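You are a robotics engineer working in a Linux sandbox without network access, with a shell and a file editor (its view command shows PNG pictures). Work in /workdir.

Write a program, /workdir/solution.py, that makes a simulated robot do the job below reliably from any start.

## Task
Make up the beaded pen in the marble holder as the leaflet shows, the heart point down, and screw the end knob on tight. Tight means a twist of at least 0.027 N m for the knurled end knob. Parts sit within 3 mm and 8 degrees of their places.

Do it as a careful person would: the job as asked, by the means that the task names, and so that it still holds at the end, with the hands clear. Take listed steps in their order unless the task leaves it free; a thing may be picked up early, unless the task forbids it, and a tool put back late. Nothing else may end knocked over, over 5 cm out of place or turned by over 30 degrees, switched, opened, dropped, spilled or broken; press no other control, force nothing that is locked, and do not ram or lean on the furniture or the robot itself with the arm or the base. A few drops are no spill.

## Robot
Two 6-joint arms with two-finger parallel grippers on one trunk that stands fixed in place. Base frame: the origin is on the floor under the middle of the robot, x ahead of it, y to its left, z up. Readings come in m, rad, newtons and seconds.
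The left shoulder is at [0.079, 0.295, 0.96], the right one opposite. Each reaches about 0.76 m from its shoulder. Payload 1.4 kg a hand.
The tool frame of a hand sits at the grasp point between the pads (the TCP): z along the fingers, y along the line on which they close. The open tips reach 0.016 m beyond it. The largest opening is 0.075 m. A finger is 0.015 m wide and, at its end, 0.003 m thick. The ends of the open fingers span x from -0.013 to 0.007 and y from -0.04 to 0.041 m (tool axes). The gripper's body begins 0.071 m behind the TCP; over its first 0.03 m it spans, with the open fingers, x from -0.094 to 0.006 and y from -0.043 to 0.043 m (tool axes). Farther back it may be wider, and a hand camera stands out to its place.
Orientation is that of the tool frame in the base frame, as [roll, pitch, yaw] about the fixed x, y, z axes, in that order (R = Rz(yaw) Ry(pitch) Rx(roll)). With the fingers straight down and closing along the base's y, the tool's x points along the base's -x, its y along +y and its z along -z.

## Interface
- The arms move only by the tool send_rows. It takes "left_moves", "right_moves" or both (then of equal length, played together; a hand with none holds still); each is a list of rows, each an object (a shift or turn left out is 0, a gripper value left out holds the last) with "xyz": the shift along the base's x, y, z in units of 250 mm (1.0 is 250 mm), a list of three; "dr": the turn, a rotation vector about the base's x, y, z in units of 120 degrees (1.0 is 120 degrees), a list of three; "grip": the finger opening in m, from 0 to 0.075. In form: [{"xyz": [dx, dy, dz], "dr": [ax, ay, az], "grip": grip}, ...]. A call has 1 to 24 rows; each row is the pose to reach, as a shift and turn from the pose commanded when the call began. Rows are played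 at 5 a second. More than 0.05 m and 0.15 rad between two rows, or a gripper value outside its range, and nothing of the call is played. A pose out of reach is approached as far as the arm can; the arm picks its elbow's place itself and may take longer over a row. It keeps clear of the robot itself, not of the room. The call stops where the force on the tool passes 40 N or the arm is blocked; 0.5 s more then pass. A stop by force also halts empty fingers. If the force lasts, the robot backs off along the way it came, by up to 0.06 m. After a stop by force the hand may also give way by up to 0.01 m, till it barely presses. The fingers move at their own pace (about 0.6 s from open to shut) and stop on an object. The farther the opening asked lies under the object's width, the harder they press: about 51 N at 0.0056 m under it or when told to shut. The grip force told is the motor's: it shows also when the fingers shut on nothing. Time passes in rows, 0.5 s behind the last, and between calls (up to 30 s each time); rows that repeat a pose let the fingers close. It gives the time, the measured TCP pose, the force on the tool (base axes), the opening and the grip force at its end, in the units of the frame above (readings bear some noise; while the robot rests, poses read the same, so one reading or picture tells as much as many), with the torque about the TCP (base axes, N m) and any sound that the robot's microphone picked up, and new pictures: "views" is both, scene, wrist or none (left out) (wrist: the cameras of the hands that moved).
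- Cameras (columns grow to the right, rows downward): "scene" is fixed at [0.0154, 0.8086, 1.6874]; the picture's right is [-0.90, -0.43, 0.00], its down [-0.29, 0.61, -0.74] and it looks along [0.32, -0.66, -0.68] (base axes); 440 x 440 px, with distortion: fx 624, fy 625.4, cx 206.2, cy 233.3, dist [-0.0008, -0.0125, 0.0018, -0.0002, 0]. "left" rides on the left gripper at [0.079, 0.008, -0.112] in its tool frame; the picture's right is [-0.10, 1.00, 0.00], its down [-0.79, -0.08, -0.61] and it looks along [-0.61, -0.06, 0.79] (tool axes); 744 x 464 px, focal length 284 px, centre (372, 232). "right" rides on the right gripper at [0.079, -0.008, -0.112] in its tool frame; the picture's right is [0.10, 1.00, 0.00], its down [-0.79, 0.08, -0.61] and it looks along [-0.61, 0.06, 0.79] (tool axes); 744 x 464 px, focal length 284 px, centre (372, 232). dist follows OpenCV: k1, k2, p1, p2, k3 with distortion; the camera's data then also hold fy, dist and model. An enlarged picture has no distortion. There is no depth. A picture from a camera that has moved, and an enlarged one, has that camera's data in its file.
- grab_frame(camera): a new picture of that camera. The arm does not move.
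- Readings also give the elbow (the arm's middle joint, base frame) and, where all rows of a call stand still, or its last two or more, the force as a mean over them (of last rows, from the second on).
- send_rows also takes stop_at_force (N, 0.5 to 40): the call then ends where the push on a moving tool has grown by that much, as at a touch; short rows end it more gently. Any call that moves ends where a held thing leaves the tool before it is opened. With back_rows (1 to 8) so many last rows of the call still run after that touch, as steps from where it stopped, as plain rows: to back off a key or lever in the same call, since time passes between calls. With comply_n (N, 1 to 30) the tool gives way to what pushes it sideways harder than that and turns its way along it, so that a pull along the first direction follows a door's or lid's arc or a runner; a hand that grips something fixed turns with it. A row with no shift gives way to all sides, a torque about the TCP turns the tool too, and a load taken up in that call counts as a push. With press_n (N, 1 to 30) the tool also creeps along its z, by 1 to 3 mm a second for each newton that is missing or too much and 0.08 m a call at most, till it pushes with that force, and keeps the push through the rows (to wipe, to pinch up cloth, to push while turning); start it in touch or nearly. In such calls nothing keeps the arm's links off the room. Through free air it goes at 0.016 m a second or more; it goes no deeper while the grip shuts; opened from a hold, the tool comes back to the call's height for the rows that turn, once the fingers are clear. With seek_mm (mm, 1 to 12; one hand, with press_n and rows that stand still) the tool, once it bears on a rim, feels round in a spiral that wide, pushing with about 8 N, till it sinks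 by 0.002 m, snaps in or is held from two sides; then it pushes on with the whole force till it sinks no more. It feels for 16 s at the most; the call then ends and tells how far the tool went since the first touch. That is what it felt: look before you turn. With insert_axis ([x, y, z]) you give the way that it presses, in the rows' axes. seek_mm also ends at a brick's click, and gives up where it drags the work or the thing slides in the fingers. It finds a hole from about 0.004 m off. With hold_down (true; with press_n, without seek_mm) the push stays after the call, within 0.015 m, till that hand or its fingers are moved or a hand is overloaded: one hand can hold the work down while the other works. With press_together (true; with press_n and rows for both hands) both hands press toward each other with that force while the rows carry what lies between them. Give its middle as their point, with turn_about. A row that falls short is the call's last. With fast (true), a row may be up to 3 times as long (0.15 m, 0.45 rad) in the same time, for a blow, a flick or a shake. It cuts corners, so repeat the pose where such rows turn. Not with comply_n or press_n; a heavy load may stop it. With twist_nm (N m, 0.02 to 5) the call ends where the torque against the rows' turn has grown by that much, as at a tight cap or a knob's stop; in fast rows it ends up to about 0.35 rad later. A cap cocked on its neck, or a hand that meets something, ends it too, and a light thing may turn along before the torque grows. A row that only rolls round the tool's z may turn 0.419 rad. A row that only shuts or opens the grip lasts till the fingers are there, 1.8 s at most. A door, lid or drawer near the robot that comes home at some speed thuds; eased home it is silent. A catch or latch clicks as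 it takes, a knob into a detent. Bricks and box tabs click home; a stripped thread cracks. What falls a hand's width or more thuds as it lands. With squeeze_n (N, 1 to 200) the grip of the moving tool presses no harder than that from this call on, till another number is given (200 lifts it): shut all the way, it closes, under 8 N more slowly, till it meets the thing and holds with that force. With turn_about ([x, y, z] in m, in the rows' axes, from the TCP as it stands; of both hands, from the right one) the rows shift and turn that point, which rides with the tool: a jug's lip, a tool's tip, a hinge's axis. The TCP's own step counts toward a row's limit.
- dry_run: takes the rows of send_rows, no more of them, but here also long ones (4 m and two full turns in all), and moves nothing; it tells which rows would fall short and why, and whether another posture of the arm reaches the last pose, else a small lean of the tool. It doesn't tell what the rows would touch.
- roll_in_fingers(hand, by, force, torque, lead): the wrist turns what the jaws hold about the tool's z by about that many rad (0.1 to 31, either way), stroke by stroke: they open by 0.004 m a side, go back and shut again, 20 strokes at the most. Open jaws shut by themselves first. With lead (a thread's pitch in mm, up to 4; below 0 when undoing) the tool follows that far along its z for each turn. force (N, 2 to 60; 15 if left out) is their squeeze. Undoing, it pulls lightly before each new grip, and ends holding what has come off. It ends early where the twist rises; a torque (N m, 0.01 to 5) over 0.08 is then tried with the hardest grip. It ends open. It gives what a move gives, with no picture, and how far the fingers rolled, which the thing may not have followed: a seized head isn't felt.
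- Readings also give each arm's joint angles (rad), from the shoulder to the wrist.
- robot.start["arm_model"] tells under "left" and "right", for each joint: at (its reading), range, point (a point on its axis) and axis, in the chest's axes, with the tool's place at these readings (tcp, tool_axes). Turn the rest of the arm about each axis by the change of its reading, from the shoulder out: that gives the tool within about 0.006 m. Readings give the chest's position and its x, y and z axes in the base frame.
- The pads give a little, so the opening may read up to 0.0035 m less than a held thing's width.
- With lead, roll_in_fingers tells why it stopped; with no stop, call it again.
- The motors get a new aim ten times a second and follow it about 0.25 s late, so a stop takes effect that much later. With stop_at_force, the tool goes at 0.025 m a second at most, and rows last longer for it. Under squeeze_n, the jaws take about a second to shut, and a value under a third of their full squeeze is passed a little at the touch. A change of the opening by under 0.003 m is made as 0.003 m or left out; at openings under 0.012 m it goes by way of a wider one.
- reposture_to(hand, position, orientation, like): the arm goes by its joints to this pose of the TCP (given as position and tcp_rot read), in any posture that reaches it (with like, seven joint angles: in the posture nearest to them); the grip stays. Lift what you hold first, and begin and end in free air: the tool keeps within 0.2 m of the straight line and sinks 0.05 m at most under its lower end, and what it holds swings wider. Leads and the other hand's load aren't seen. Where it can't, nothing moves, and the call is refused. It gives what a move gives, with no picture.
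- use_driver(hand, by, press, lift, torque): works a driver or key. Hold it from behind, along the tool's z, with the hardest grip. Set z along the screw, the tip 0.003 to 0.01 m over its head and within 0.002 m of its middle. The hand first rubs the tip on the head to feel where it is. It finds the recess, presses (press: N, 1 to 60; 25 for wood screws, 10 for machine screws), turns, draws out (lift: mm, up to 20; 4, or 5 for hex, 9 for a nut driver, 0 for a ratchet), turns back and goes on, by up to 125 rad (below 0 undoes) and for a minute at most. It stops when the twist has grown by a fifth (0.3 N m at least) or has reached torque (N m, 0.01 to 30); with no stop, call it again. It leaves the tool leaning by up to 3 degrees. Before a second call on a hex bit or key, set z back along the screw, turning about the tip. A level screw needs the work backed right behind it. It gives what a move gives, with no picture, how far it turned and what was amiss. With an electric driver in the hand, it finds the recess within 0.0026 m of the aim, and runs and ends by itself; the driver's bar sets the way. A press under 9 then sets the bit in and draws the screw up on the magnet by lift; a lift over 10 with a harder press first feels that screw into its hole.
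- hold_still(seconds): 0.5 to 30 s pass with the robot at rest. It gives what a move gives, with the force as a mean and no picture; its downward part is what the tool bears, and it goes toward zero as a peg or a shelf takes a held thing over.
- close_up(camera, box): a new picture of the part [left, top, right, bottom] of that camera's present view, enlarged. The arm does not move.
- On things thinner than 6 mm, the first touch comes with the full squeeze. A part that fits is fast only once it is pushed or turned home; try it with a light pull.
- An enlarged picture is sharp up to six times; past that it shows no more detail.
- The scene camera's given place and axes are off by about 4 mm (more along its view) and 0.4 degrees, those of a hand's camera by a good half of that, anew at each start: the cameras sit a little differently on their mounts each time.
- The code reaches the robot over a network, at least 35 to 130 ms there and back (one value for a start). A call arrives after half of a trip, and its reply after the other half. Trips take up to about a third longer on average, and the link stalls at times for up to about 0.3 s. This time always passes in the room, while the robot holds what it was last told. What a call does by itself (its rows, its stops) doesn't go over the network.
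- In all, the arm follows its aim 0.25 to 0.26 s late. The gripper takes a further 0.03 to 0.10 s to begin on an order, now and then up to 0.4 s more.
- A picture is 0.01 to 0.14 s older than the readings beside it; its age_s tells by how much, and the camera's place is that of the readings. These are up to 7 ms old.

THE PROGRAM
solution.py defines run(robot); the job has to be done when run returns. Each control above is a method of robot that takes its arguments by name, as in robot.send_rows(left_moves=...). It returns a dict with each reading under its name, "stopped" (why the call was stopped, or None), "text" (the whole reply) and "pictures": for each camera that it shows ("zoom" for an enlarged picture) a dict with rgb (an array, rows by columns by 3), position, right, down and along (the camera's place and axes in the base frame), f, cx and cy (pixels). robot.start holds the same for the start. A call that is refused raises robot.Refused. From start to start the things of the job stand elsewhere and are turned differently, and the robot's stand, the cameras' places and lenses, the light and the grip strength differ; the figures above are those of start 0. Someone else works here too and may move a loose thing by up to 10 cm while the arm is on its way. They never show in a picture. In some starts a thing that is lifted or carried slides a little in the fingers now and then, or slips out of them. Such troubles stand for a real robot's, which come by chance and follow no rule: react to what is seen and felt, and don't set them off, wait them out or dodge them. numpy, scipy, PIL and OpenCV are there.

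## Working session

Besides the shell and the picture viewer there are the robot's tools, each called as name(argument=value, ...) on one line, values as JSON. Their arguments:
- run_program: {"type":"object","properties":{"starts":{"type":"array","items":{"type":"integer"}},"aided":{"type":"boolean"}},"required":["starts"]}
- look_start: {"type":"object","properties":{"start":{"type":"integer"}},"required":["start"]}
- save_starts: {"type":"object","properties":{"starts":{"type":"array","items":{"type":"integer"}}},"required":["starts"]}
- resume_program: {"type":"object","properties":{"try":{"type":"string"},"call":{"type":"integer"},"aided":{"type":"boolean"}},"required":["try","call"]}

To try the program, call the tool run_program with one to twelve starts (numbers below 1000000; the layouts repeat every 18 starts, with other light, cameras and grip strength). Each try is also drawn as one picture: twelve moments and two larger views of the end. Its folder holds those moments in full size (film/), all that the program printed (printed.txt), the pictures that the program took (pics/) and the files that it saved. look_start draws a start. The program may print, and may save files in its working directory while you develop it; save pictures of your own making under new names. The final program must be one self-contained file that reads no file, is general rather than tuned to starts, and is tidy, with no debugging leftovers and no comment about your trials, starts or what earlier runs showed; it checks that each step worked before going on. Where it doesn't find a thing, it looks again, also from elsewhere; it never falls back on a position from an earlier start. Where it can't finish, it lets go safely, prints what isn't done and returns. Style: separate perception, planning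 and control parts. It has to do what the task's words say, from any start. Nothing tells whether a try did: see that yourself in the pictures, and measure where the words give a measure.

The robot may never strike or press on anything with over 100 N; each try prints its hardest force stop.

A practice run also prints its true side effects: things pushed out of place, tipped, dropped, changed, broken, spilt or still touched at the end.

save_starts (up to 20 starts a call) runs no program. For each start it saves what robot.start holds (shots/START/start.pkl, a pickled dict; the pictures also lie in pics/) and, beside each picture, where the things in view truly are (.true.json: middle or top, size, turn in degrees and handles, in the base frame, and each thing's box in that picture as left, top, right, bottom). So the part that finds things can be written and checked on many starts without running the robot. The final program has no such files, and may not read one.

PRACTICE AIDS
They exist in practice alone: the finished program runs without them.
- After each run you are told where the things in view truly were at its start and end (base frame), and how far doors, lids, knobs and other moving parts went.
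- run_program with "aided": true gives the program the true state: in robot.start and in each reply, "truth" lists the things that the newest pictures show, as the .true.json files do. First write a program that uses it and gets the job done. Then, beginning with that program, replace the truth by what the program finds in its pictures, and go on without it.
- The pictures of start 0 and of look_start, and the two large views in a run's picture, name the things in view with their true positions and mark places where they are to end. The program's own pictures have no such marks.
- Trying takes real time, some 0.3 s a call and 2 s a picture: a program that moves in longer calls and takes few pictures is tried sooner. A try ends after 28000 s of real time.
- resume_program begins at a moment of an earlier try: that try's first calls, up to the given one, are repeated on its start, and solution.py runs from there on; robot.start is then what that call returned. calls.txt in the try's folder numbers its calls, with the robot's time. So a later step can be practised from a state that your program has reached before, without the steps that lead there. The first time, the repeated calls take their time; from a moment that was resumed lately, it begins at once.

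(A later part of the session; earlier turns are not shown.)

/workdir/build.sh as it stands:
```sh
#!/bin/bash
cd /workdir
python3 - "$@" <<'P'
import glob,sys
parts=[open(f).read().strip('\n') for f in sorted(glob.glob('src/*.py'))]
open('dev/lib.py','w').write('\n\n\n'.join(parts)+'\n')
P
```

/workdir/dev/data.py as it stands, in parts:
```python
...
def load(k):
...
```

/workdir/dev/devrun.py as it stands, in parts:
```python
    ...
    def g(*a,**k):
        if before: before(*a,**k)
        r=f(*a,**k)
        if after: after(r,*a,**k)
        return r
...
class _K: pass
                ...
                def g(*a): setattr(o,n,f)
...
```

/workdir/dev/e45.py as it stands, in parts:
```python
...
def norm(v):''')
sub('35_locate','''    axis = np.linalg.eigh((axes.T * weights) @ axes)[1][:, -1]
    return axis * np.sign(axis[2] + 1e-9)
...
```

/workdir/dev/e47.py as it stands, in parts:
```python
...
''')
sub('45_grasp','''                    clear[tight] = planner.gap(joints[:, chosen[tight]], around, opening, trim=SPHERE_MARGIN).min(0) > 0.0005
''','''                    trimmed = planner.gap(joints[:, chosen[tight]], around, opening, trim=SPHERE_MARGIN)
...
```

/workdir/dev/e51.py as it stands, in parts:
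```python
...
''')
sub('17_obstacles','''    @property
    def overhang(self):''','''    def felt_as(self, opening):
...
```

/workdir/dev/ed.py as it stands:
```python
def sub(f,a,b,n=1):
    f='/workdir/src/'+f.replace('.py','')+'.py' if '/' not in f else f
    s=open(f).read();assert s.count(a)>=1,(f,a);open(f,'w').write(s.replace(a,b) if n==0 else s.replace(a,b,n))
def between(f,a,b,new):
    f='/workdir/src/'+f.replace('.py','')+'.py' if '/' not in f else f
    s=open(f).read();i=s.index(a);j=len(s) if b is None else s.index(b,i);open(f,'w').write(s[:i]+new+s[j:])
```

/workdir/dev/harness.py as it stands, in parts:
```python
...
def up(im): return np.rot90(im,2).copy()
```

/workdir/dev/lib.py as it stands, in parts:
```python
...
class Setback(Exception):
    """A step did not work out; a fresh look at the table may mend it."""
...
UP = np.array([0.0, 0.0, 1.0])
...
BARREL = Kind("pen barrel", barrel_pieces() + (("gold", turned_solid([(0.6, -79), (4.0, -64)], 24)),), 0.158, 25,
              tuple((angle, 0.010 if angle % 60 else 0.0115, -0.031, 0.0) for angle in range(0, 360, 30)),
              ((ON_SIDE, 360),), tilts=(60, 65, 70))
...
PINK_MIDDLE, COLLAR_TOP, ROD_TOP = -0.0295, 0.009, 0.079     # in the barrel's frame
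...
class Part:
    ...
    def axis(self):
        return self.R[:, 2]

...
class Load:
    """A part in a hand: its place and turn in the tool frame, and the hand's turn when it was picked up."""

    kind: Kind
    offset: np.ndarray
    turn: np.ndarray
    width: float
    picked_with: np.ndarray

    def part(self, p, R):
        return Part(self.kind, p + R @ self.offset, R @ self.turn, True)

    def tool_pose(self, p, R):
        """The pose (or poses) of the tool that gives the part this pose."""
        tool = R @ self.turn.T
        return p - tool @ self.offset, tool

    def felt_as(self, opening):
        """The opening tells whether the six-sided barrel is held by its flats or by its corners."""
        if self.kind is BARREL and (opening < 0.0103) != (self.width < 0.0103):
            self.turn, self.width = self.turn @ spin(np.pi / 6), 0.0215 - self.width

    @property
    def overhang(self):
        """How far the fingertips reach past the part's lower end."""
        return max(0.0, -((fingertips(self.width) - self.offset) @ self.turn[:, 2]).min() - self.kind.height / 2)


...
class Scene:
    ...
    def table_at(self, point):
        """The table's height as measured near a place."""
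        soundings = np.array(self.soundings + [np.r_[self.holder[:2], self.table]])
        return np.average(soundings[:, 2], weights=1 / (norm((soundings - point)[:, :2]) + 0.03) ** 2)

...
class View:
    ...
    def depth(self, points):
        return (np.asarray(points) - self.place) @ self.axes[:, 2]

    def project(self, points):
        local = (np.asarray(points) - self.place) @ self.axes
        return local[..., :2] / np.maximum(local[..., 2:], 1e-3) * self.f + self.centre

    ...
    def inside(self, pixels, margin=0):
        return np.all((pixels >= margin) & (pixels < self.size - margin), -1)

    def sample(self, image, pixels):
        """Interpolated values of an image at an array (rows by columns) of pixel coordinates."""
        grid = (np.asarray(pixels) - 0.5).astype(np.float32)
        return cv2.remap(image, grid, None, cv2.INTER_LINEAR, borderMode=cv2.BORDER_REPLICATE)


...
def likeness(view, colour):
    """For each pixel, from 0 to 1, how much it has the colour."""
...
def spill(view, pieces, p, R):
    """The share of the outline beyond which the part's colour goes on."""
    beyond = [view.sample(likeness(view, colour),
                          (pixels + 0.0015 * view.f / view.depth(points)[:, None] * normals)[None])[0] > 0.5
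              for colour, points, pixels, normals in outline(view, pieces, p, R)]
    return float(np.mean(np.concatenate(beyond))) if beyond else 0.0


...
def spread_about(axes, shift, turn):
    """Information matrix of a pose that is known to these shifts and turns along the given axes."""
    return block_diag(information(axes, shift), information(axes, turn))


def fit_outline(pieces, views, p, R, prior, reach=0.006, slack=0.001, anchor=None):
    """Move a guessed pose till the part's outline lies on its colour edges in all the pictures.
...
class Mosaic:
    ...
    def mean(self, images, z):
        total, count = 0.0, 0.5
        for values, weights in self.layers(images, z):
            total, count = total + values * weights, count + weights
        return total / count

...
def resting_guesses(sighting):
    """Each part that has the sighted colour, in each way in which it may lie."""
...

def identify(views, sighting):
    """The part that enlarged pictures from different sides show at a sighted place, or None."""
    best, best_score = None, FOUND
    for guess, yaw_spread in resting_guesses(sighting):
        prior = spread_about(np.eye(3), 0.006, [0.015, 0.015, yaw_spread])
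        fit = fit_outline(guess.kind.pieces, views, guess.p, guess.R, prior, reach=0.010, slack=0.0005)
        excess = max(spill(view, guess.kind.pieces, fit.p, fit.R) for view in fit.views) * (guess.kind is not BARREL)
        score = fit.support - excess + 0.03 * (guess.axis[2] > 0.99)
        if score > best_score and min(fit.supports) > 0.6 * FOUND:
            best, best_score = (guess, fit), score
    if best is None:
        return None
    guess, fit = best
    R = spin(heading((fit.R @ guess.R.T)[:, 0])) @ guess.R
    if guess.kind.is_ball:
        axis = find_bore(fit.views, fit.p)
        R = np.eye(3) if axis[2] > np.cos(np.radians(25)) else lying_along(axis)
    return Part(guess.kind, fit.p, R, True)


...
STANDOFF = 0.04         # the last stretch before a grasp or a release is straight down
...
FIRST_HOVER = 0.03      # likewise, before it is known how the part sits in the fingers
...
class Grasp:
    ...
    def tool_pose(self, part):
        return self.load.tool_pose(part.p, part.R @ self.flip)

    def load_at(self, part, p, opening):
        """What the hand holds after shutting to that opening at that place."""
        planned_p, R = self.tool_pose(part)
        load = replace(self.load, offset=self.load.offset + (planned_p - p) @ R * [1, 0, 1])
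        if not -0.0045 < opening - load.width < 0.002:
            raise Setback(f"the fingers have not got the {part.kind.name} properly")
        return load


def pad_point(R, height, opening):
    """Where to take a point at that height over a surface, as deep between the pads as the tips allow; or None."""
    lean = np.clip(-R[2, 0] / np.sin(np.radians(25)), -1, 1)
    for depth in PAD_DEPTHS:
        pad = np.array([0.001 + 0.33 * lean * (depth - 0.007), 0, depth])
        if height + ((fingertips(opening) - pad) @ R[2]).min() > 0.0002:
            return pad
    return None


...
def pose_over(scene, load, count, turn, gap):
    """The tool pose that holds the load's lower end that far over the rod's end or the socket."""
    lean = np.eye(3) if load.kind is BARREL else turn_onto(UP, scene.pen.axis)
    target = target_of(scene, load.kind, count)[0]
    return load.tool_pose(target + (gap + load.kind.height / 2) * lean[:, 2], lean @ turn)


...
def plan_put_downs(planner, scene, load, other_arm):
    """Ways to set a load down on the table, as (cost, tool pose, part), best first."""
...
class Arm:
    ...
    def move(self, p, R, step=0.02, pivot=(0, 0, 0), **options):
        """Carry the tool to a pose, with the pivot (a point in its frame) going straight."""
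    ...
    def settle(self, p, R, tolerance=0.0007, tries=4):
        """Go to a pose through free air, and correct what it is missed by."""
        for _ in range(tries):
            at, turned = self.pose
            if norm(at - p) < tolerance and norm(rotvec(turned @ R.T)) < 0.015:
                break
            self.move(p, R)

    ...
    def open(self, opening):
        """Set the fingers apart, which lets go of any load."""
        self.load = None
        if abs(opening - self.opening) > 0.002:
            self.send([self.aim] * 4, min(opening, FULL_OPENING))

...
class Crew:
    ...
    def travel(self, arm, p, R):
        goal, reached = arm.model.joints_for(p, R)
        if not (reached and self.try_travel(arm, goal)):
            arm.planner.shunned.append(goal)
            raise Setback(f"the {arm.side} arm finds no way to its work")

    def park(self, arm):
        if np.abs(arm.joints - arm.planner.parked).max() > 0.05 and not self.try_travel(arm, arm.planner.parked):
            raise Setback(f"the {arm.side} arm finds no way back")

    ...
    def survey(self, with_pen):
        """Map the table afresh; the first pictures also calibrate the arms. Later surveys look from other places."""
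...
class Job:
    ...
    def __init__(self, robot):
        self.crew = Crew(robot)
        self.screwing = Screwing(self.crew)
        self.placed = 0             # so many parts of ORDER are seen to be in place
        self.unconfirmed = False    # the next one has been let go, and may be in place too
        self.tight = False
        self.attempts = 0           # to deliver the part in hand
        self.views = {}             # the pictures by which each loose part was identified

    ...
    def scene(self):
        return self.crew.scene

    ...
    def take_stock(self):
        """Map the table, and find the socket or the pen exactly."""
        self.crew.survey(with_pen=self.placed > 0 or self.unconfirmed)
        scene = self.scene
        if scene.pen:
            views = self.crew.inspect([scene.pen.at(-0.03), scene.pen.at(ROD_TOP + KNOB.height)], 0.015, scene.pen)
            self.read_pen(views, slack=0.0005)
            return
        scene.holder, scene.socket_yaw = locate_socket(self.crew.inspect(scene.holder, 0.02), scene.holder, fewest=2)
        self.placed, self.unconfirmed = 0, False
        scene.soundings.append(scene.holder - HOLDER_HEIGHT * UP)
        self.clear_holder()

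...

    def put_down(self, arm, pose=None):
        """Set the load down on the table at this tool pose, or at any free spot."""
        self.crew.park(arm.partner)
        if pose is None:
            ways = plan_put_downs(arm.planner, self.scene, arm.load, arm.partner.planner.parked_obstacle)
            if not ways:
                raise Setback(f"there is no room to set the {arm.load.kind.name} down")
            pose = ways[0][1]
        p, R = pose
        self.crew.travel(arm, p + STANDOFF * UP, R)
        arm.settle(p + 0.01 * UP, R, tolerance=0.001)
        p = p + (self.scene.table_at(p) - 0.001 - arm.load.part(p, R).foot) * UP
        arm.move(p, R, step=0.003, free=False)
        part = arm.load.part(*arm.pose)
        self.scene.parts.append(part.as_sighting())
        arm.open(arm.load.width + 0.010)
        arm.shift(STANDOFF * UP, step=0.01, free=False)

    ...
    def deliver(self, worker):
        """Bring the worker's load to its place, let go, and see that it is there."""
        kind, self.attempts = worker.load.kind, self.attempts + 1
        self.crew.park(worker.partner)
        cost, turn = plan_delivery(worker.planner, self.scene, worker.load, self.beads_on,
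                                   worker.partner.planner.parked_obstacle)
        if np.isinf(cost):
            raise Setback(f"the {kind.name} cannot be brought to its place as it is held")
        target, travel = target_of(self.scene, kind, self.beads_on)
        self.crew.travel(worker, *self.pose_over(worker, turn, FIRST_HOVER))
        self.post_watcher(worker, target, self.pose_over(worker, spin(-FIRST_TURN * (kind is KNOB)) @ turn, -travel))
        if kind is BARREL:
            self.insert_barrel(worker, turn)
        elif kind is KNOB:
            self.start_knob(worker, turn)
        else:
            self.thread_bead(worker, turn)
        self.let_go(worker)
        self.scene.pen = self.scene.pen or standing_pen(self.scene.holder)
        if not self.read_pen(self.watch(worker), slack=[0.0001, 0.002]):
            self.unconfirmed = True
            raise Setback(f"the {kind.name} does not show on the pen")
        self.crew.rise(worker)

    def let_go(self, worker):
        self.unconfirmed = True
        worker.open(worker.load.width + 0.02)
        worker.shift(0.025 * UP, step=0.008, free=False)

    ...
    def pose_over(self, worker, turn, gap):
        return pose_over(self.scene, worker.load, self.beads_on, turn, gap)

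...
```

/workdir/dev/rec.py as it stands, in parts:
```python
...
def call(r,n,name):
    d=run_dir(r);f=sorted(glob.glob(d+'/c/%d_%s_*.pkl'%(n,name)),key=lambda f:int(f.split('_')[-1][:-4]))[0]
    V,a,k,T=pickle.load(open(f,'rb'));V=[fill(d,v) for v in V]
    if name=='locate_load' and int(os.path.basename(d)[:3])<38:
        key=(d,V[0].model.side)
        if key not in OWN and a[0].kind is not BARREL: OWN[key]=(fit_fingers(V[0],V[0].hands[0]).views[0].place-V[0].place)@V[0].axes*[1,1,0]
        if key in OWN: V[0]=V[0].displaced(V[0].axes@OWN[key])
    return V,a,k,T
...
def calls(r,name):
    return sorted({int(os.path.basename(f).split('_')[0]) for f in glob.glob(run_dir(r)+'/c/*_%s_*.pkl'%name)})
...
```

View /workdir/a.png

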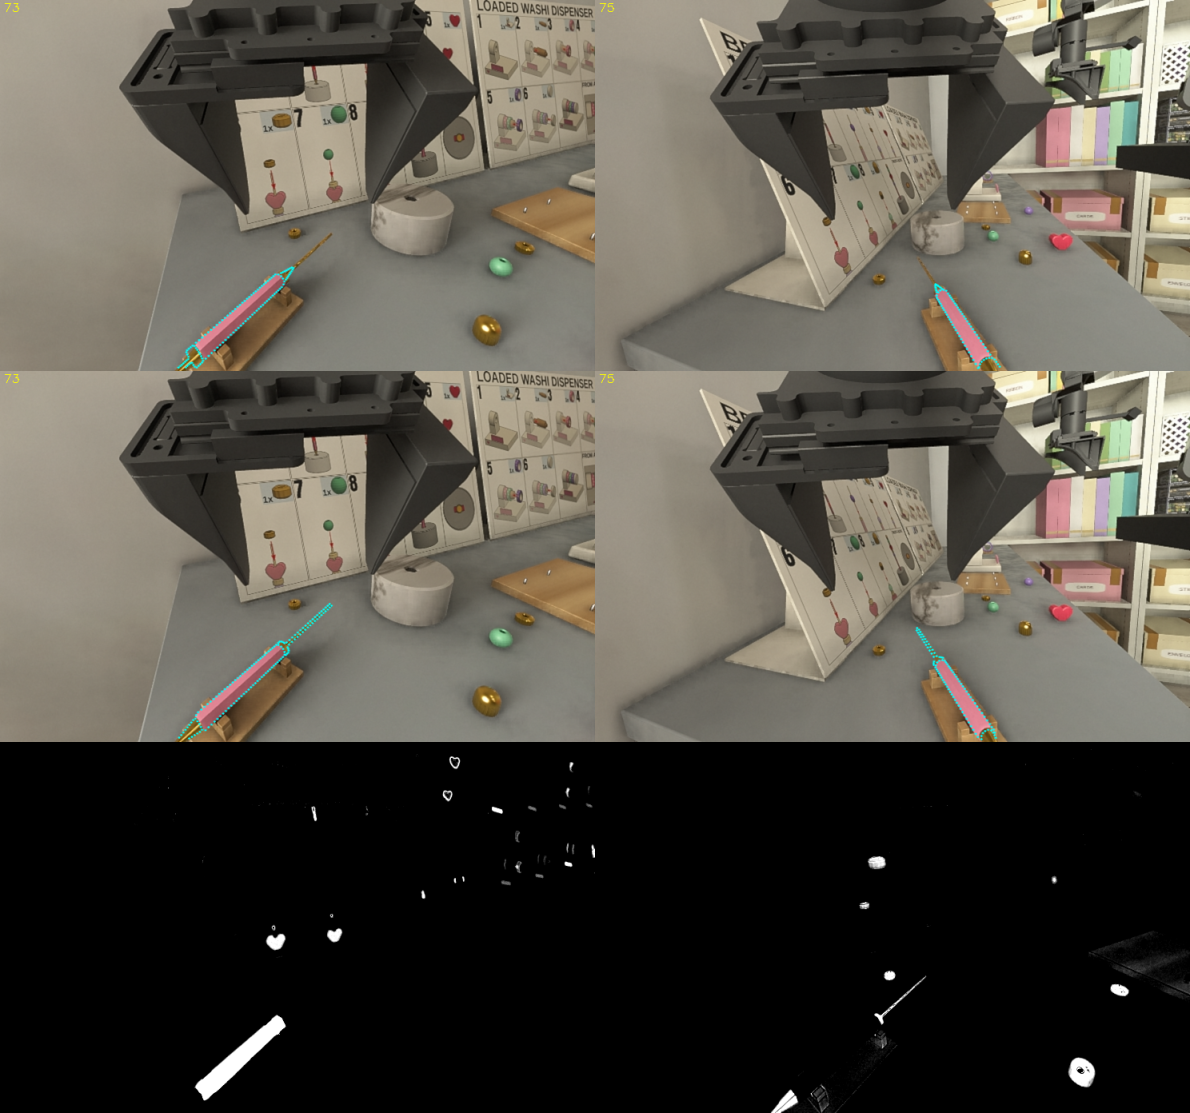

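```bash
cd /workdir; sed -n 1,110p src/20_calib.py
```

```text
# =============================================================================
# Perception: cameras and self-calibration
# =============================================================================


class ArmModel:
    """Where an arm and its camera truly are, given the joint readings."""

    MASSES = np.array([0.0, 0.0, 1.1, 0.95, 0.4, 0.7])          # kg, lumped at the joints
    SOFTNESS = np.array([0.0, 0.5, 0.0, 7.5, 6.5, 0.0]) * 1e-3  # rad per N m behind the motors

    def __init__(self, start, side):
        self.side = side
        self.chain = Chain(start, side)
        picture = start["pictures"][side]
        axes = rot(rotvec(np.array([picture["right"], picture["down"], picture["along"]]).T))
        self.mount_place = self.chain.tool.T @ (picture["position"] - self.chain.tcp)
        self.mount_axes = self.chain.tool.T @ axes
        self.lens = (picture["f"], np.array([picture["cx"], picture["cy"]]))
        self.picture_size = np.array(picture["rgb"].shape[1::-1])
        self.offsets = np.zeros(6)
        self.shift = np.zeros(3)
        self.white = np.zeros(2)        # the chroma of grey in this camera

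    def errors(self, joints):
        """How far the joints stand from their readings: fixed offsets, and sag under the arm's weight."""
        _, R, points, axes = self.chain.forward(joints)
        centres = points.copy()
        centres[..., 5, :] += 0.04 * R[..., 2]
        levers = np.triu(np.tile(self.MASSES, (6, 1)))
        moments = levers @ centres - levers.sum(1)[:, None] * points
        return self.offsets + self.SOFTNESS * np.sum(axes * np.cross(moments, -9.8 * UP), -1)

    def forward(self, joints):
        p, R, points, axes = self.chain.forward(joints + self.errors(joints))
        return p + self.shift, R, points + self.shift, axes

    def pose(self, joints):
        return self.forward(joints)[:2]

    def joints_for(self, p, R, seed=None):
        """Readings at which the tool truly has this pose, and whether they can be reached."""
        q, reached = self.chain.inverse(p - self.shift, R, None if seed is None else seed + self.offsets)
        q = q - self.errors(q - self.offsets)
        limits = self.chain.limits
        return q, reached & np.all((q > limits[:, 0] + 0.03) & (q < limits[:, 1] - 0.03), -1)

    def camera(self, p, R):
        return p + R @ self.mount_place, R @ self.mount_axes


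class View:
    """A picture of a hand camera. Pixel centres lie at half-integer coordinates."""

    loads = ()      # the parts that the hands held

    def __init__(self, model, joints, opening, picture=None, other_hand=None):
        self.model, self.joints, self.opening, self.other_hand = model, np.array(joints), opening, other_hand
        if picture is None:
            self.rgb, (self.f, self.centre), self.size = None, model.lens, model.picture_size
        else:
            self.rgb, self.f = picture["rgb"], picture["f"]
            self.centre = np.array([picture["cx"], picture["cy"]])
            self.size = np.array(self.rgb.shape[1::-1])
        self.update()

    def update(self):
        self.tcp, self.tool = self.model.pose(self.joints)
        self.place, self.axes = self.model.camera(self.tcp, self.tool)
        self.hands = [(self.tcp, self.tool, self.opening)] + ([self.other_hand] if self.other_hand else [])
        self.cache = {}

    def displaced(self, by):
        """The same picture, taken to be from a place that far off."""
        view = copy.copy(self)
        view.place = self.place + by
        return view

    def depth(self, points):
        return (np.asarray(points) - self.place) @ self.axes[:, 2]

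    def project(self, points):
        local = (np.asarray(points) - self.place) @ self.axes
        return local[..., :2] / np.maximum(local[..., 2:], 1e-3) * self.f + self.centre

    def ray(self, pixels):
        flat = (np.asarray(pixels) - self.centre) / self.f
        return unit(np.concatenate([flat, np.ones_like(flat[..., :1])], -1) @ self.axes.T)

    def at_height(self, pixels, z):
        rays = self.ray(pixels)
        return self.place + rays * (z - self.place[2]) / np.minimum(rays[..., 2:], -1e-3)

    def inside(self, pixels, margin=0):
        return np.all((pixels >= margin) & (pixels < self.size - margin), -1)

    def sample(self, image, pixels):
        """Interpolated values of an image at an array (rows by columns) of pixel coordinates."""
        grid = (np.asarray(pixels) - 0.5).astype(np.float32)
        return cv2.remap(image, grid, None, cv2.INTER_LINEAR, borderMode=cv2.BORDER_REPLICATE)


def match_features(views):
    """Pixel pairs that show the same point, as (first view, second view, pixels, pixels)."""
    sift = cv2.SIFT_create(nfeatures=1200, contrastThreshold=0.02)
    found = []
    for view in views:
        points, descriptors = sift.detectAndCompute(cv2.cvtColor(view.rgb, cv2.COLOR_RGB2GRAY), None)
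        found.append((np.array([k.pt for k in points]) + 0.25, descriptors))
    matches = []
```

```bash
cd /workdir/dev; export OMP_NUM_THREADS=1; cat > e60.py <<'E'
from ed import *
sub('35_locate','''def identify(views, sighting):''','''def misfit(fit, kind):
    """What speaks against a fit: its colour goes on beyond it, or a barrel's rod shows at the wrong end."""
    if kind is not BARREL:
        return max(spill(view, kind.pieces, fit.p, fit.R) for view in fit.views)
    rod, surplus = np.linspace(0.025, ROD_TOP, 20), []
    for view in fit.views:
        gold = ndimage.maximum_filter(likeness(view, "gold"), 1 + int(0.003 * view.f / max(view.depth(fit.p), 0.05)))
        pixels = view.project(fit.p + np.multiply.outer([2 * PINK_MIDDLE - rod, rod], fit.R[:, 2]))
        wrong_end, right_end = np.where(view.inside(pixels), view.sample(gold, pixels), 0.5).mean(1)
        surplus.append(wrong_end - right_end)
    return max(np.mean(surplus), 0.0)


def identify(views, sighting):''')
sub('35_locate','''        excess = max(spill(view, guess.kind.pieces, fit.p, fit.R) for view in fit.views) * (guess.kind is not BARREL)
        score = fit.support - excess + 0.03 * (guess.axis[2] > 0.99)
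''','''        score = fit.support - misfit(fit, guess.kind) + 0.03 * (guess.axis[2] > 0.99)
''')
E
PYTHONPATH=. python3 e60.py; ../build.sh; cat > q11.py <<'E'
from rec import *
import sys
for d in sorted(glob.glob('/workdir/runs/04[2-7]_*')):
    b=os.path.basename(d);r='%d.%s'%(int(b[:3]),b.split('start')[1])
    if not os.path.isdir(d+'/c'): continue
    for n in calls(r,'identify'):
        try: V,a,k,T=call(r,n,'identify')
        except Exception as e: continue
        if a[0].kind.name!='pen barrel': continue
        a[0].kind=BARREL
        out=[]
        for guess,ys in resting_guesses(a[0]):
            fit=fit_outline(guess.kind.pieces,V,guess.p,guess.R,spread_about(np.eye(3),0.006,[0.015,0.015,ys]),reach=0.010,slack=0.0005)
            out.append((fit.support,misfit(fit,BARREL)))
        out=np.array(out).reshape(2,5,2)
        best=[o[np.argmax(o[:,0]-o[:,1])] for o in out]
        print(r,n,np.round(best,2).tolist(),flush=True)
E
timeout 550 python3 q11.py
```

```text
42.65 61 [[0.19, 0.46], [0.8, 0.0]]
42.69 58 [[0.15, 0.17], [0.78, 0.0]]
42.70 74 [[0.63, 0.55], [0.8, 0.0]]
42.70 218 [[0.27, 0.0], [0.26, 0.05]]
42.70 222 [[0.0, 0.44], [0.0, 0.0]]
42.70 228 [[0.64, 0.0], [0.66, 0.61]]
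42.70 252 [[0.36, 0.51], [0.95, 0.0]]
42.71 68 [[0.23, 0.05], [0.87, 0.0]]
42.71 97 [[0.72, 0.0], [0.43, 0.76]]
42.73 66 [[0.22, 0.39], [0.82, 0.0]]
42.74 75 [[0.62, 0.02], [0.73, 0.0]]
42.75 64 [[0.09, 0.11], [0.81, 0.0]]
42.77 65 [[0.53, 0.68], [0.77, 0.0]]
42.79 68 [[0.11, 0.0], [0.85, 0.0]]
42.81 68 [[0.54, 0.17], [0.7, 0.0]]
42.82 59 [[0.12, 0.0], [0.84, 0.0]]
42.84 58 [[0.25, 0.22], [0.84, 0.0]]
44.72 62 [[0.08, 0.0], [0.8, 0.0]]
44.76 58 [[0.45, 0.99], [0.9, 0.0]]
44.78 66 [[0.52, 0.76], [0.81, 0.0]]
44.80 63 [[0.13, 0.38], [0.85, 0.0]]
44.85 67 [[0.24, 0.42], [0.94, 0.0]]
44.86 63 [[0.18, 0.38], [0.74, 0.0]]
44.88 74 [[0.26, 0.11], [0.74, 0.0]]
44.89 66 [[0.21, 0.2], [0.75, 0.0]]
44.89 96 [[0.65, 0.0], [0.64, 0.53]]
44.91 65 [[0.24, 0.32], [0.78, 0.0]]
44.92 73 [[0.77, 0.25], [0.79, 0.0]]
44.95 68 [[0.6, 0.12], [0.71, 0.0]]
44.97 67 [[0.12, 0.0], [0.79, 0.0]]
47.106 72 [[0.22, 0.0], [0.83, 0.0]]
47.110 75 [[0.78, 0.12], [0.78, 0.0]]
47.111 63 [[0.1, 0.13], [0.8, 0.0]]
47.112 58 [[0.22, 0.69], [0.89, 0.0]]
47.114 65 [[0.14, 0.04], [0.88, 0.0]]
47.115 68 [[0.18, 0.0], [0.88, 0.0]]
47.117 95 [[0.61, 0.2], [0.83, 0.0]]
```

```bash
cd /workdir/dev; export OMP_NUM_THREADS=1; cat > q12.py <<'E'
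from rec import *
def ends(fit,w):
    rod=np.linspace(0.025,ROD_TOP,20);o=[]
    for view in fit.views:
        gold = ndimage.maximum_filter(likeness(view, "gold"), 1 + int(w * view.f / max(view.depth(fit.p), 0.05)))
        pixels = view.project(fit.p + np.multiply.outer([2 * PINK_MIDDLE - rod, rod], fit.R[:, 2]))
        o.append(np.where(view.inside(pixels), view.sample(gold, pixels), 0.5).mean(1))
    return np.round(o,1).tolist()
for r,n in [('47.110',75),('42.74',75),('44.92',73),('44.95',68),('42.81',68),('47.117',95),('44.89',96)]:
    V,a,k,T=call(r,n,'identify');a[0].kind=BARREL
    out=[fit_outline(g.kind.pieces,V,g.p,g.R,spread_about(np.eye(3),0.006,[0.015,0.015,ys]),reach=0.010,slack=0.0005) for g,ys in resting_guesses(a[0])]
    for i in (0,5):
        f=max(out[i:i+5],key=lambda f:f.support)
        print(r,round(f.support,2),ends(f,0.003),ends(f,0.008),ends(f,0.014))
E
python3 q12.py; S=0.66 C=2 python3 rec.py 44.92 73:id; cp ../a.png ../b.png; S=0.66 C=2 python3 rec.py 42.74 75:id
```

```text
47.110 0.78 [[0.8999999761581421, 0.5], [0.30000001192092896, 0.5]] [[1.0, 0.5], [0.5, 0.5]] [[1.0, 0.5], [0.6000000238418579, 0.5]]
47.110 0.78 [[0.5, 0.8999999761581421], [0.5, 0.30000001192092896]] [[0.5, 1.0], [0.5, 0.4000000059604645]] [[0.5, 1.0], [0.5, 0.5]]
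42.74 0.63 [[0.8999999761581421, 0.5], [0.20000000298023224, 0.5]] [[1.0, 0.5], [0.30000001192092896, 0.5]] [[1.0, 0.5], [0.6000000238418579, 0.5]]
42.74 0.73 [[0.5, 0.8999999761581421], [0.5, 0.20000000298023224]] [[0.5, 1.0], [0.5, 0.30000001192092896]] [[0.5, 1.0], [0.5, 0.4000000059604645]]
44.92 0.77 [[1.0, 0.5], [0.5, 0.5]] [[1.0, 0.5], [0.6000000238418579, 0.5]] [[1.0, 0.5], [0.699999988079071, 0.5]]
44.92 0.79 [[0.5, 1.0], [0.5, 0.5]] [[0.5, 1.0], [0.5, 0.6000000238418579]] [[0.5, 1.0], [0.5, 0.699999988079071]]
44.95 0.6 [[0.699999988079071, 0.0], [0.0, 0.5]] [[0.699999988079071, 0.0], [0.10000000149011612, 0.5]] [[0.699999988079071, 0.10000000149011612], [0.30000001192092896, 0.5]]
44.95 0.71 [[0.0, 0.699999988079071], [0.5, 0.0]] [[0.0, 0.699999988079071], [0.5, 0.10000000149011612]] [[0.10000000149011612, 0.699999988079071], [0.5, 0.20000000298023224]]
42.81 0.54 [[0.8999999761581421, 0.4000000059604645], [0.20000000298023224, 0.30000001192092896]] [[1.0, 0.4000000059604645], [0.30000001192092896, 0.30000001192092896]] [[1.0, 0.5], [0.5, 0.4000000059604645]]
42.81 0.7 [[0.4000000059604645, 0.8999999761581421], [0.30000001192092896, 0.20000000298023224]] [[0.4000000059604645, 1.0], [0.30000001192092896, 0.30000001192092896]] [[0.4000000059604645, 1.0], [0.4000000059604645, 0.4000000059604645]]
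47.117 0.61 [[0.8999999761581421, 0.4000000059604645], [0.4000000059604645, 0.4000000059604645]] [[1.0, 0.4000000059604645], [0.5, 0.4000000059604645]] [[1.0, 0.5], [0.699999988079071, 0.4000000059604645]]
47.117 0.83 [[0.4000000059604645, 0.8999999761581421], [0.4000000059604645, 0.30000001192092896]] [[0.4000000059604645, 1.0], [0.4000000059604645, 0.5]] [[0.4000000059604645, 1.0], [0.4000000059604645, 0.6000000238418579]]
44.89 0.65 [[0.5, 0.6000000238418579], [0.0, 1.0]] [[0.5, 0.699999988079071], [0.10000000149011612, 1.0]] [[0.5, 0.699999988079071], [0.30000001192092896, 1.0]]
44.89 0.64 [[0.6000000238418579, 0.5], [1.0, 0.0]] [[0.699999988079071, 0.5], [1.0, 0.10000000149011612]] [[0.800000011920929, 0.5], [1.0, 0.30000001192092896]]
```

```bash
cd /workdir/dev; export OMP_NUM_THREADS=1; cat > e61.py <<'E'
from ed import *
between('35_locate','    rod, surplus =','def identify(','''    rod, shares = np.linspace(0.025, ROD_TOP, 20), []
    for view in fit.views:
        gold = ndimage.maximum_filter(likeness(view, "gold"), 1 + int(0.005 * view.f / max(view.depth(fit.p), 0.05)))
        pixels = view.project(fit.p + np.multiply.outer([2 * PINK_MIDDLE - rod, rod], fit.R[:, 2]))
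        shares.append(np.mean(view.sample(gold, pixels) * view.inside(pixels), 1))
    wrong_end, right_end = np.max(shares, 0)
    return max(wrong_end - right_end, 0.0)


''')
E
PYTHONPATH=. python3 e61.py; ../build.sh; timeout 550 python3 q11.py
```

```text
42.65 61 [[0.38, 0.94], [0.8, 0.0]]
42.69 58 [[0.15, 0.0], [0.78, 0.0]]
42.70 74 [[0.63, 1.0], [0.8, 0.0]]
42.70 218 [[0.27, 0.0], [0.26, 0.17]]
42.70 222 [[0.0, 0.0], [0.0, 0.0]]
42.70 228 [[0.64, 0.0], [0.66, 1.0]]
42.70 252 [[0.24, 0.66], [0.95, 0.0]]
42.71 68 [[0.61, 0.97], [0.87, 0.0]]
42.71 97 [[0.72, 0.0], [0.43, 0.87]]
42.73 66 [[0.52, 0.8], [0.82, 0.0]]
42.74 75 [[0.63, 0.93], [0.73, 0.0]]
42.75 64 [[0.09, 0.3], [0.81, 0.0]]
42.77 65 [[0.53, 0.96], [0.77, 0.0]]
42.79 68 [[0.11, 0.04], [0.85, 0.0]]
42.81 68 [[0.54, 0.94], [0.7, 0.0]]
42.82 59 [[0.12, 0.22], [0.84, 0.0]]
42.84 58 [[0.47, 0.95], [0.84, 0.0]]
44.72 62 [[0.08, 0.05], [0.8, 0.0]]
44.76 58 [[0.45, 1.0], [0.9, 0.0]]
44.78 66 [[0.52, 1.0], [0.81, 0.0]]
44.80 63 [[0.45, 0.97], [0.85, 0.0]]
44.85 67 [[0.51, 0.85], [0.94, 0.0]]
44.86 63 [[0.43, 0.95], [0.74, 0.0]]
44.88 74 [[0.12, 0.01], [0.74, 0.0]]
44.89 66 [[0.21, 0.72], [0.75, 0.0]]
44.89 96 [[0.65, 0.0], [0.64, 0.95]]
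44.91 65 [[0.24, 0.66], [0.78, 0.0]]
44.92 73 [[0.77, 1.0], [0.79, 0.0]]
44.95 68 [[0.6, 0.4], [0.71, 0.0]]
44.97 67 [[0.12, 0.0], [0.79, 0.0]]
47.106 72 [[0.62, 1.0], [0.83, 0.0]]
47.110 75 [[0.78, 0.97], [0.78, 0.0]]
47.111 63 [[0.1, 0.0], [0.8, 0.0]]
47.112 58 [[0.44, 0.95], [0.89, 0.0]]
47.114 65 [[0.14, 0.0], [0.88, 0.0]]
47.115 68 [[0.13, 0.12], [0.88, 0.0]]
47.117 95 [[0.61, 0.93], [0.83, 0.0]]
```

```bash
cd /workdir/dev; export OMP_NUM_THREADS=1; cat > e62.py <<'E'
from ed import *
sub('17_obstacles','''    """A part in a hand: its place and turn in the tool frame, and the hand's turn when it was picked up."""''','''    """A part in a hand: its place and turn in the tool frame, and the hand's pose when it was picked up."""''')
sub('17_obstacles','''    picked_with: np.ndarray

''','''    picked_with: np.ndarray
    picked_at: np.ndarray = None

''')
between('45_grasp','        planned_p, R = self.tool_pose(part)','def pad_point','''        planned_p, R = self.tool_pose(part)
        if not (-0.006 if part.kind.is_ball else -0.0045) < opening - self.load.width < 0.002:
            raise Setback(f"the fingers have not got the {part.kind.name} properly")
        return replace(self.load, offset=self.load.offset + (planned_p - p) @ R * [1, 0, 1], picked_with=R, picked_at=p)


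''')
between('60_job','    def put_down(self, arm, pose=None):','        part = arm.load.part(*arm.pose)','''    def put_down(self, arm, pose=None):
        """Set the load down on the table at this tool pose; else at any free spot, or back where it was taken."""
        self.crew.park(arm.partner)
        if pose is None and arm.load.kind is not BARREL:
            ways = plan_put_downs(arm.planner, self.scene, arm.load, arm.partner.planner.parked_obstacle)
            pose = ways[0][1] if ways else None
        p, R = pose or (arm.load.picked_at, arm.load.picked_with)
        self.crew.travel(arm, p + STANDOFF * UP, R)
        arm.settle(p + 0.01 * UP, R, tolerance=0.001)
        if pose:
            p = p + (self.scene.table_at(p) - 0.001 - arm.load.part(p, R).foot) * UP
        arm.move(p, R, step=0.003, free=False)
''')
sub('60_job','''        self.unconfirmed = False    # the next one has been let go, and may be in place too''','''        self.unconfirmed = False    # the next one has been brought there, and may have been left in place too''')
sub('60_job','''        self.crew.survey(with_pen=self.placed > 0 or self.unconfirmed)
''','''        self.unconfirmed &= not any(arm.load for arm in self.crew.arms)
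        self.crew.survey(with_pen=self.placed > 0 or self.unconfirmed)
''')
sub('60_job','''        self.crew.travel(worker, *self.pose_over(worker, turn, FIRST_HOVER))
''','''        self.crew.travel(worker, *self.pose_over(worker, turn, FIRST_HOVER))
        self.unconfirmed = True
''')
sub('60_job','''        self.unconfirmed = True
        worker.open(worker.load.width + 0.02)''','''        worker.open(worker.load.width + 0.02)''')
E
PYTHONPATH=. python3 e62.py; ../build.sh; cat lg.sh; grep -n "look\|lean" devrun.py | head -20; cat wrapper.py
```

```text
#!/bin/bash
# lg.sh RUNDIR [from] [to]  short log
awk -v a=${2:-0} -v b=${3:-99999} -F'[][]' '{n=$2+0; if(n>=a&&n<=b) print}' /workdir/runs/$1/log.txt | grep -v "^\[[0-9]*\]  \+\(pen\|socket\|load\)" | cut -c1-${W:-170}
34:    return '%s yaw%4d tilt%3d lean%3d hold%3d w%4.1f o%2d gz%.1f c%.2f'%(g.planner.model.side[0],np.degrees(heading(np.cross(R[:,1],UP))),np.degrees(np.arctan2(-R[2,0],-R[2,2])),np.degrees(np.arcsin(R[2,1])),np.degrees(np.arctan2(-u[0],-u[2])),g.load.width*1000,g.opening*1000,g.load.offset[2]*1000,g.cost)
54:    wrap_fn(Arm,'zoom',lambda v,*a,**k:keep(v));wrap_fn(Arm,'look',lambda v,*a,**k:keep(v))
import sys
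sys.path.insert(0,'/workdir/dev')
import devrun
def run(robot):
    devrun.go(robot,setbacks=8)
```

```bash
cd /workdir/dev; cat devrun.py
```

```text
"""dev wrapper: logs, saved views, checkpoints"""
from harness import *
import traceback
np.set_printoptions(precision=1,suppress=True,linewidth=200)
LOG=[None];T0=time.time()
def log(*a):
    if LOG[0] is None: LOG[0]=open('log.txt','w')
    print('[%d]'%COUNT[0],*[__import__('re').sub(r'array|np.float64|\.0(?=\D)','',str(round(x,2) if isinstance(x,float) else x)).replace('  ',' ') for x in a],file=LOG[0],flush=True)
def mm(v): return np.round(np.asarray(v,float)*1000,1)
def dg(v): return np.round(np.degrees(v),1)
def keep(v):
    w=copy.copy(v);w.rgb=None;w.cache={};v.n=w.n=COUNT[0]
    os.makedirs('v',exist_ok=True);pickle.dump((w,dict(TRUTH)),open('v/%d.pkl'%COUNT[0],'wb'))
    cv2.imwrite('v/%d.png'%COUNT[0],v.rgb[...,::-1],[cv2.IMWRITE_PNG_COMPRESSION,1])
def wrap_fn(owner,name,after=None,before=None):
    f=getattr(owner,name)
    @functools.wraps(f)
    def g(*a,**k):
        if before: before(*a,**k)
        r=f(*a,**k)
        if after: after(r,*a,**k)
        return r
    setattr(owner,name,g)
KN={'purple bead':PURPLE,'gold spacer':SPACER,'heart bead':HEART,'green bead':GREEN,'knurled end knob':KNOB,'pen barrel':BARREL}
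NK={v.name:k for k,v in KN.items()}
def truth_of(kind,p):
    ts=TRUTH.get(NK[kind.name])
    if not ts: return ''
    t=min(ts,key=lambda t:norm(np.array(t['centre'])-p))
    return 'T-off %s yaw %s tilt %s'%(mm(p-np.array(t['centre'])),t['yaw'],t['tilt'])
def pd(p): return 'None' if p is None else '%s %s ax%s yaw%d %s'%(p.kind.name,mm(p.p),dg(p.axis[:2]) if p.axis[2]>0.9 else 'lying %d/%d'%(dg(heading(p.axis)),dg(np.arcsin(p.axis[2]))),dg(heading(p.R[:,0])),truth_of(p.kind,p.p))
def gd(g):
    R=g.load.picked_with;u=g.load.turn[:,2]
    return '%s yaw%4d tilt%3d lean%3d hold%3d w%4.1f o%2d gz%.1f c%.2f'%(g.planner.model.side[0],np.degrees(heading(np.cross(R[:,1],UP))),np.degrees(np.arctan2(-R[2,0],-R[2,2])),np.degrees(np.arcsin(R[2,1])),np.degrees(np.arctan2(-u[0],-u[2])),g.load.width*1000,g.opening*1000,g.load.offset[2]*1000,g.cost)
FITS=[];CALLS=[]
def ns(views): return [getattr(v,'n',None) for v in views]
def record(name):
    def b(views,*a,**k):
        FITS.clear();os.makedirs('c',exist_ok=True)
        vs=[]
        for v in views: w=copy.copy(v);w.rgb=None;w.cache={};vs.append(w)
        pickle.dump((vs,a,k,dict(TRUTH)),open('c/%d_%s_%d.pkl'%(COUNT[0],name,len(CALLS)),'wb'));CALLS.append(name)
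    return b
def sup(): return np.round(max(FITS,key=lambda f:f.support).supports,2).tolist() if FITS else None
def kind_reduce(k): return (getattr,(sys.modules['lib'].KINDS_,k.name))
class _K: pass
def _kind(name): return [k for k in KN.values() if k.name==name][0]
Kind.__reduce__=lambda k:(_kind,(k.name,))
SENDS=[]
def install():
    def bs(a,aims,grip=(),**o): a._b=(a.motors.copy(),a.joints.copy(),a.aim.copy(),a.lag.state.copy())
    wrap_fn(Arm,'send',lambda r,a,aims,grip=None,**o:SENDS.append((COUNT[0],a.side,*a._b,np.array(aims),a.motors.copy(),a.joints.copy(),grip,o,getattr(a,'_path',None))) or setattr(a,'_path',None),bs)
    wrap_fn(Arm,'follow',None,lambda a,path,free=True,**o:setattr(a,'_path',(np.array(path),free)))
    wrap_fn(Arm,'zoom',lambda v,*a,**k:keep(v));wrap_fn(Arm,'look',lambda v,*a,**k:keep(v))
    wrap_fn(lib,'fit_outline',lambda f,*a,**k:FITS.append(f))
    wrap_fn(lib,'calibrate',lambda r,*a:log('calib %.2f'%r))
    wrap_fn(lib,'read_scene',lambda s,*a:log('scene table',mm(s.table),'holder',mm(s.holder),'pen',bool(s.pen),'walls',len(s.walls),'blocks',len(s.blocks),[(p.kind.name[:3],*mm(p.p).astype(int).tolist()) for p in s.parts]),record('read_scene'))
    wrap_fn(lib,'identify',lambda p,V,s:log('identify',ns(V),s.kind.name,mm(s.p),'->',pd(p),sup()),record('identify'))
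    wrap_fn(lib,'relocate',lambda p,V,s:log(' relocate',ns(V),p and mm(p.p-s.p),pd(p),sup()),record('relocate'))
    wrap_fn(lib,'locate_socket',lambda r,V,g,**k:log(' socket',ns(V),r and (mm(r[0]),mm(r[0]-g),dg(r[1])),[(t['centre'],t['yaw']) for t in TRUTH.get('marble pen holder',[])]),record('locate_socket'))
    wrap_fn(lib,'locate_load',lambda r,V,l:log('  load',ns(V),'off',mm((r[0].p-V[0].tcp)@V[0].tool),pd(r[0]),'F%.2f'%FITS[0].support,np.round([f for f in FITS if f.p is r[0].p][0].supports,2).tolist(),len(FITS),mm(r[1][1].place-V[1].place)),record('locate_load'))
    wrap_fn(lib,'locate_pen',lambda r,V,*a,**k:log('  pen',ns(V),pd(r[0]),sup()),record('locate_pen'))
    wrap_fn(lib,'height_on_pen',lambda r,V,pen,K,e:log('  height',K.name,r and mm(r),'expected',mm(e),sup()),record('height_on_pen'))
    wrap_fn(Job,'pick',lambda a,j,g,p:log('picked opening',mm(a.opening)),lambda j,g,p:log('PICK',p.kind.name,gd(g)))
    wrap_fn(Arm,'shut',lambda r,a,s:log('  shut',s,mm(a.opening),'at',mm(a.pose[0])))
    wrap_fn(Arm,'pinch',lambda r,a,s:log('  pinch',mm(a.opening),a.grip_force,'at',mm(a.pose[0])))
    wrap_fn(lib,'mend_mount',None,lambda m,V:log('mount',m.side,[(mm((f.views[0].place-v.place)@v.axes),round(f.support,2)) for v in V for f in [fit_fingers(v,v.hands[0])]]))
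    wrap_fn(Job,'put_down',None,lambda j,a,pose=None:log('PUT DOWN',pose and mm(pose[0])))
    wrap_fn(Arm,'landing',lambda r,a,p,t:log('  landing miss',mm(r[0]),'wrist',mm((r[1]-a.joints)[WRIST])))
    wrap_fn(Arm,'dip',lambda r,a,by:log('  dip',mm(by),'went',mm(a.model.pose(a._b[1])[0][2]-a.pose[0][2]),mm(a.motors-a._b[0])))
    wrap_fn(Job,'measure',lambda r,j,w:log(' => across, along',mm(r)))
    wrap_fn(Job,'post_watcher',lambda r,c,w,t,l:log(' watcher dist',mm(norm(w.partner.view().place-t)),'elev',90-dg(angle_between(w.partner.view().place-t,UP)),'az diff',dg(wrap(heading(w.partner.view().place-t)-heading(w.view().place-t))),'worker yaw',dg(heading(np.cross(w.pose[1][:,1],UP)))))
    wrap_fn(Screwing,'stroke',lambda r,s,R,sq,**k:log(' stroke',sq,k,r,'yaw',dg(heading(np.cross(s.arm.pose[1][:,1],UP))),[(n[:5],t['yaw'],t['centre'][2]) for n in ('marble pen holder','pen barrel','knurled end knob') for t in TRUTH.get(n,[])]))
    wrap_fn(Screwing,'plan',lambda r,s:log('SCREW',s.arm.side,dg(heading(np.cross(s.first[:,1],UP))),dg(heading(np.cross(s.last[:,1],UP))),'tilt',dg(np.arccos(-s.first[2,2]))))
    def cp(j,*a):
        log('---- step',j.placed,'real %ds'%(time.time()-T0),'cpu %ds'%time.process_time())
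        for V in j.views.values():
            for v in V: v.cache={}
        pickle.dump((j,dict(TRUTH),COUNT[0]),open('cp%d.pkl'%COUNT[0],'wb'))
    wrap_fn(Job,'fetch',None,cp);wrap_fn(Job,'deliver',None,cp)
    wrap_fn(Screwing,'run',None,lambda s:cp(JOB[0]))
    f=Setback.__init__
    def init(e,*a): f(e,*a);log('SETBACK',*a)
    Setback.__init__=init
JOB=[None]
def go(robot,resume=None,setbacks=3):
    lib.MOST_SETBACKS=setbacks
    install();r=attach(robot)
    try:
        if resume:
            j=JOB[0]=restore(resume);j.screwing=getattr(j,'screwing',None) or Screwing(j.crew)
            def once(o,n):
                f=getattr(o,n)
                def g(*a): setattr(o,n,f)
                setattr(o,n,g)
            once(Crew,'withdraw');once(Job,'take_stock')
        else: j=JOB[0]=Job(r)
        j.run()
    except Exception:
        log(traceback.format_exc());print(traceback.format_exc()[-1500:])
    pickle.dump(SENDS,open('sends.pkl','wb'))
    log('END real %ds'%(time.time()-T0),'cpu %ds'%time.process_time())
```

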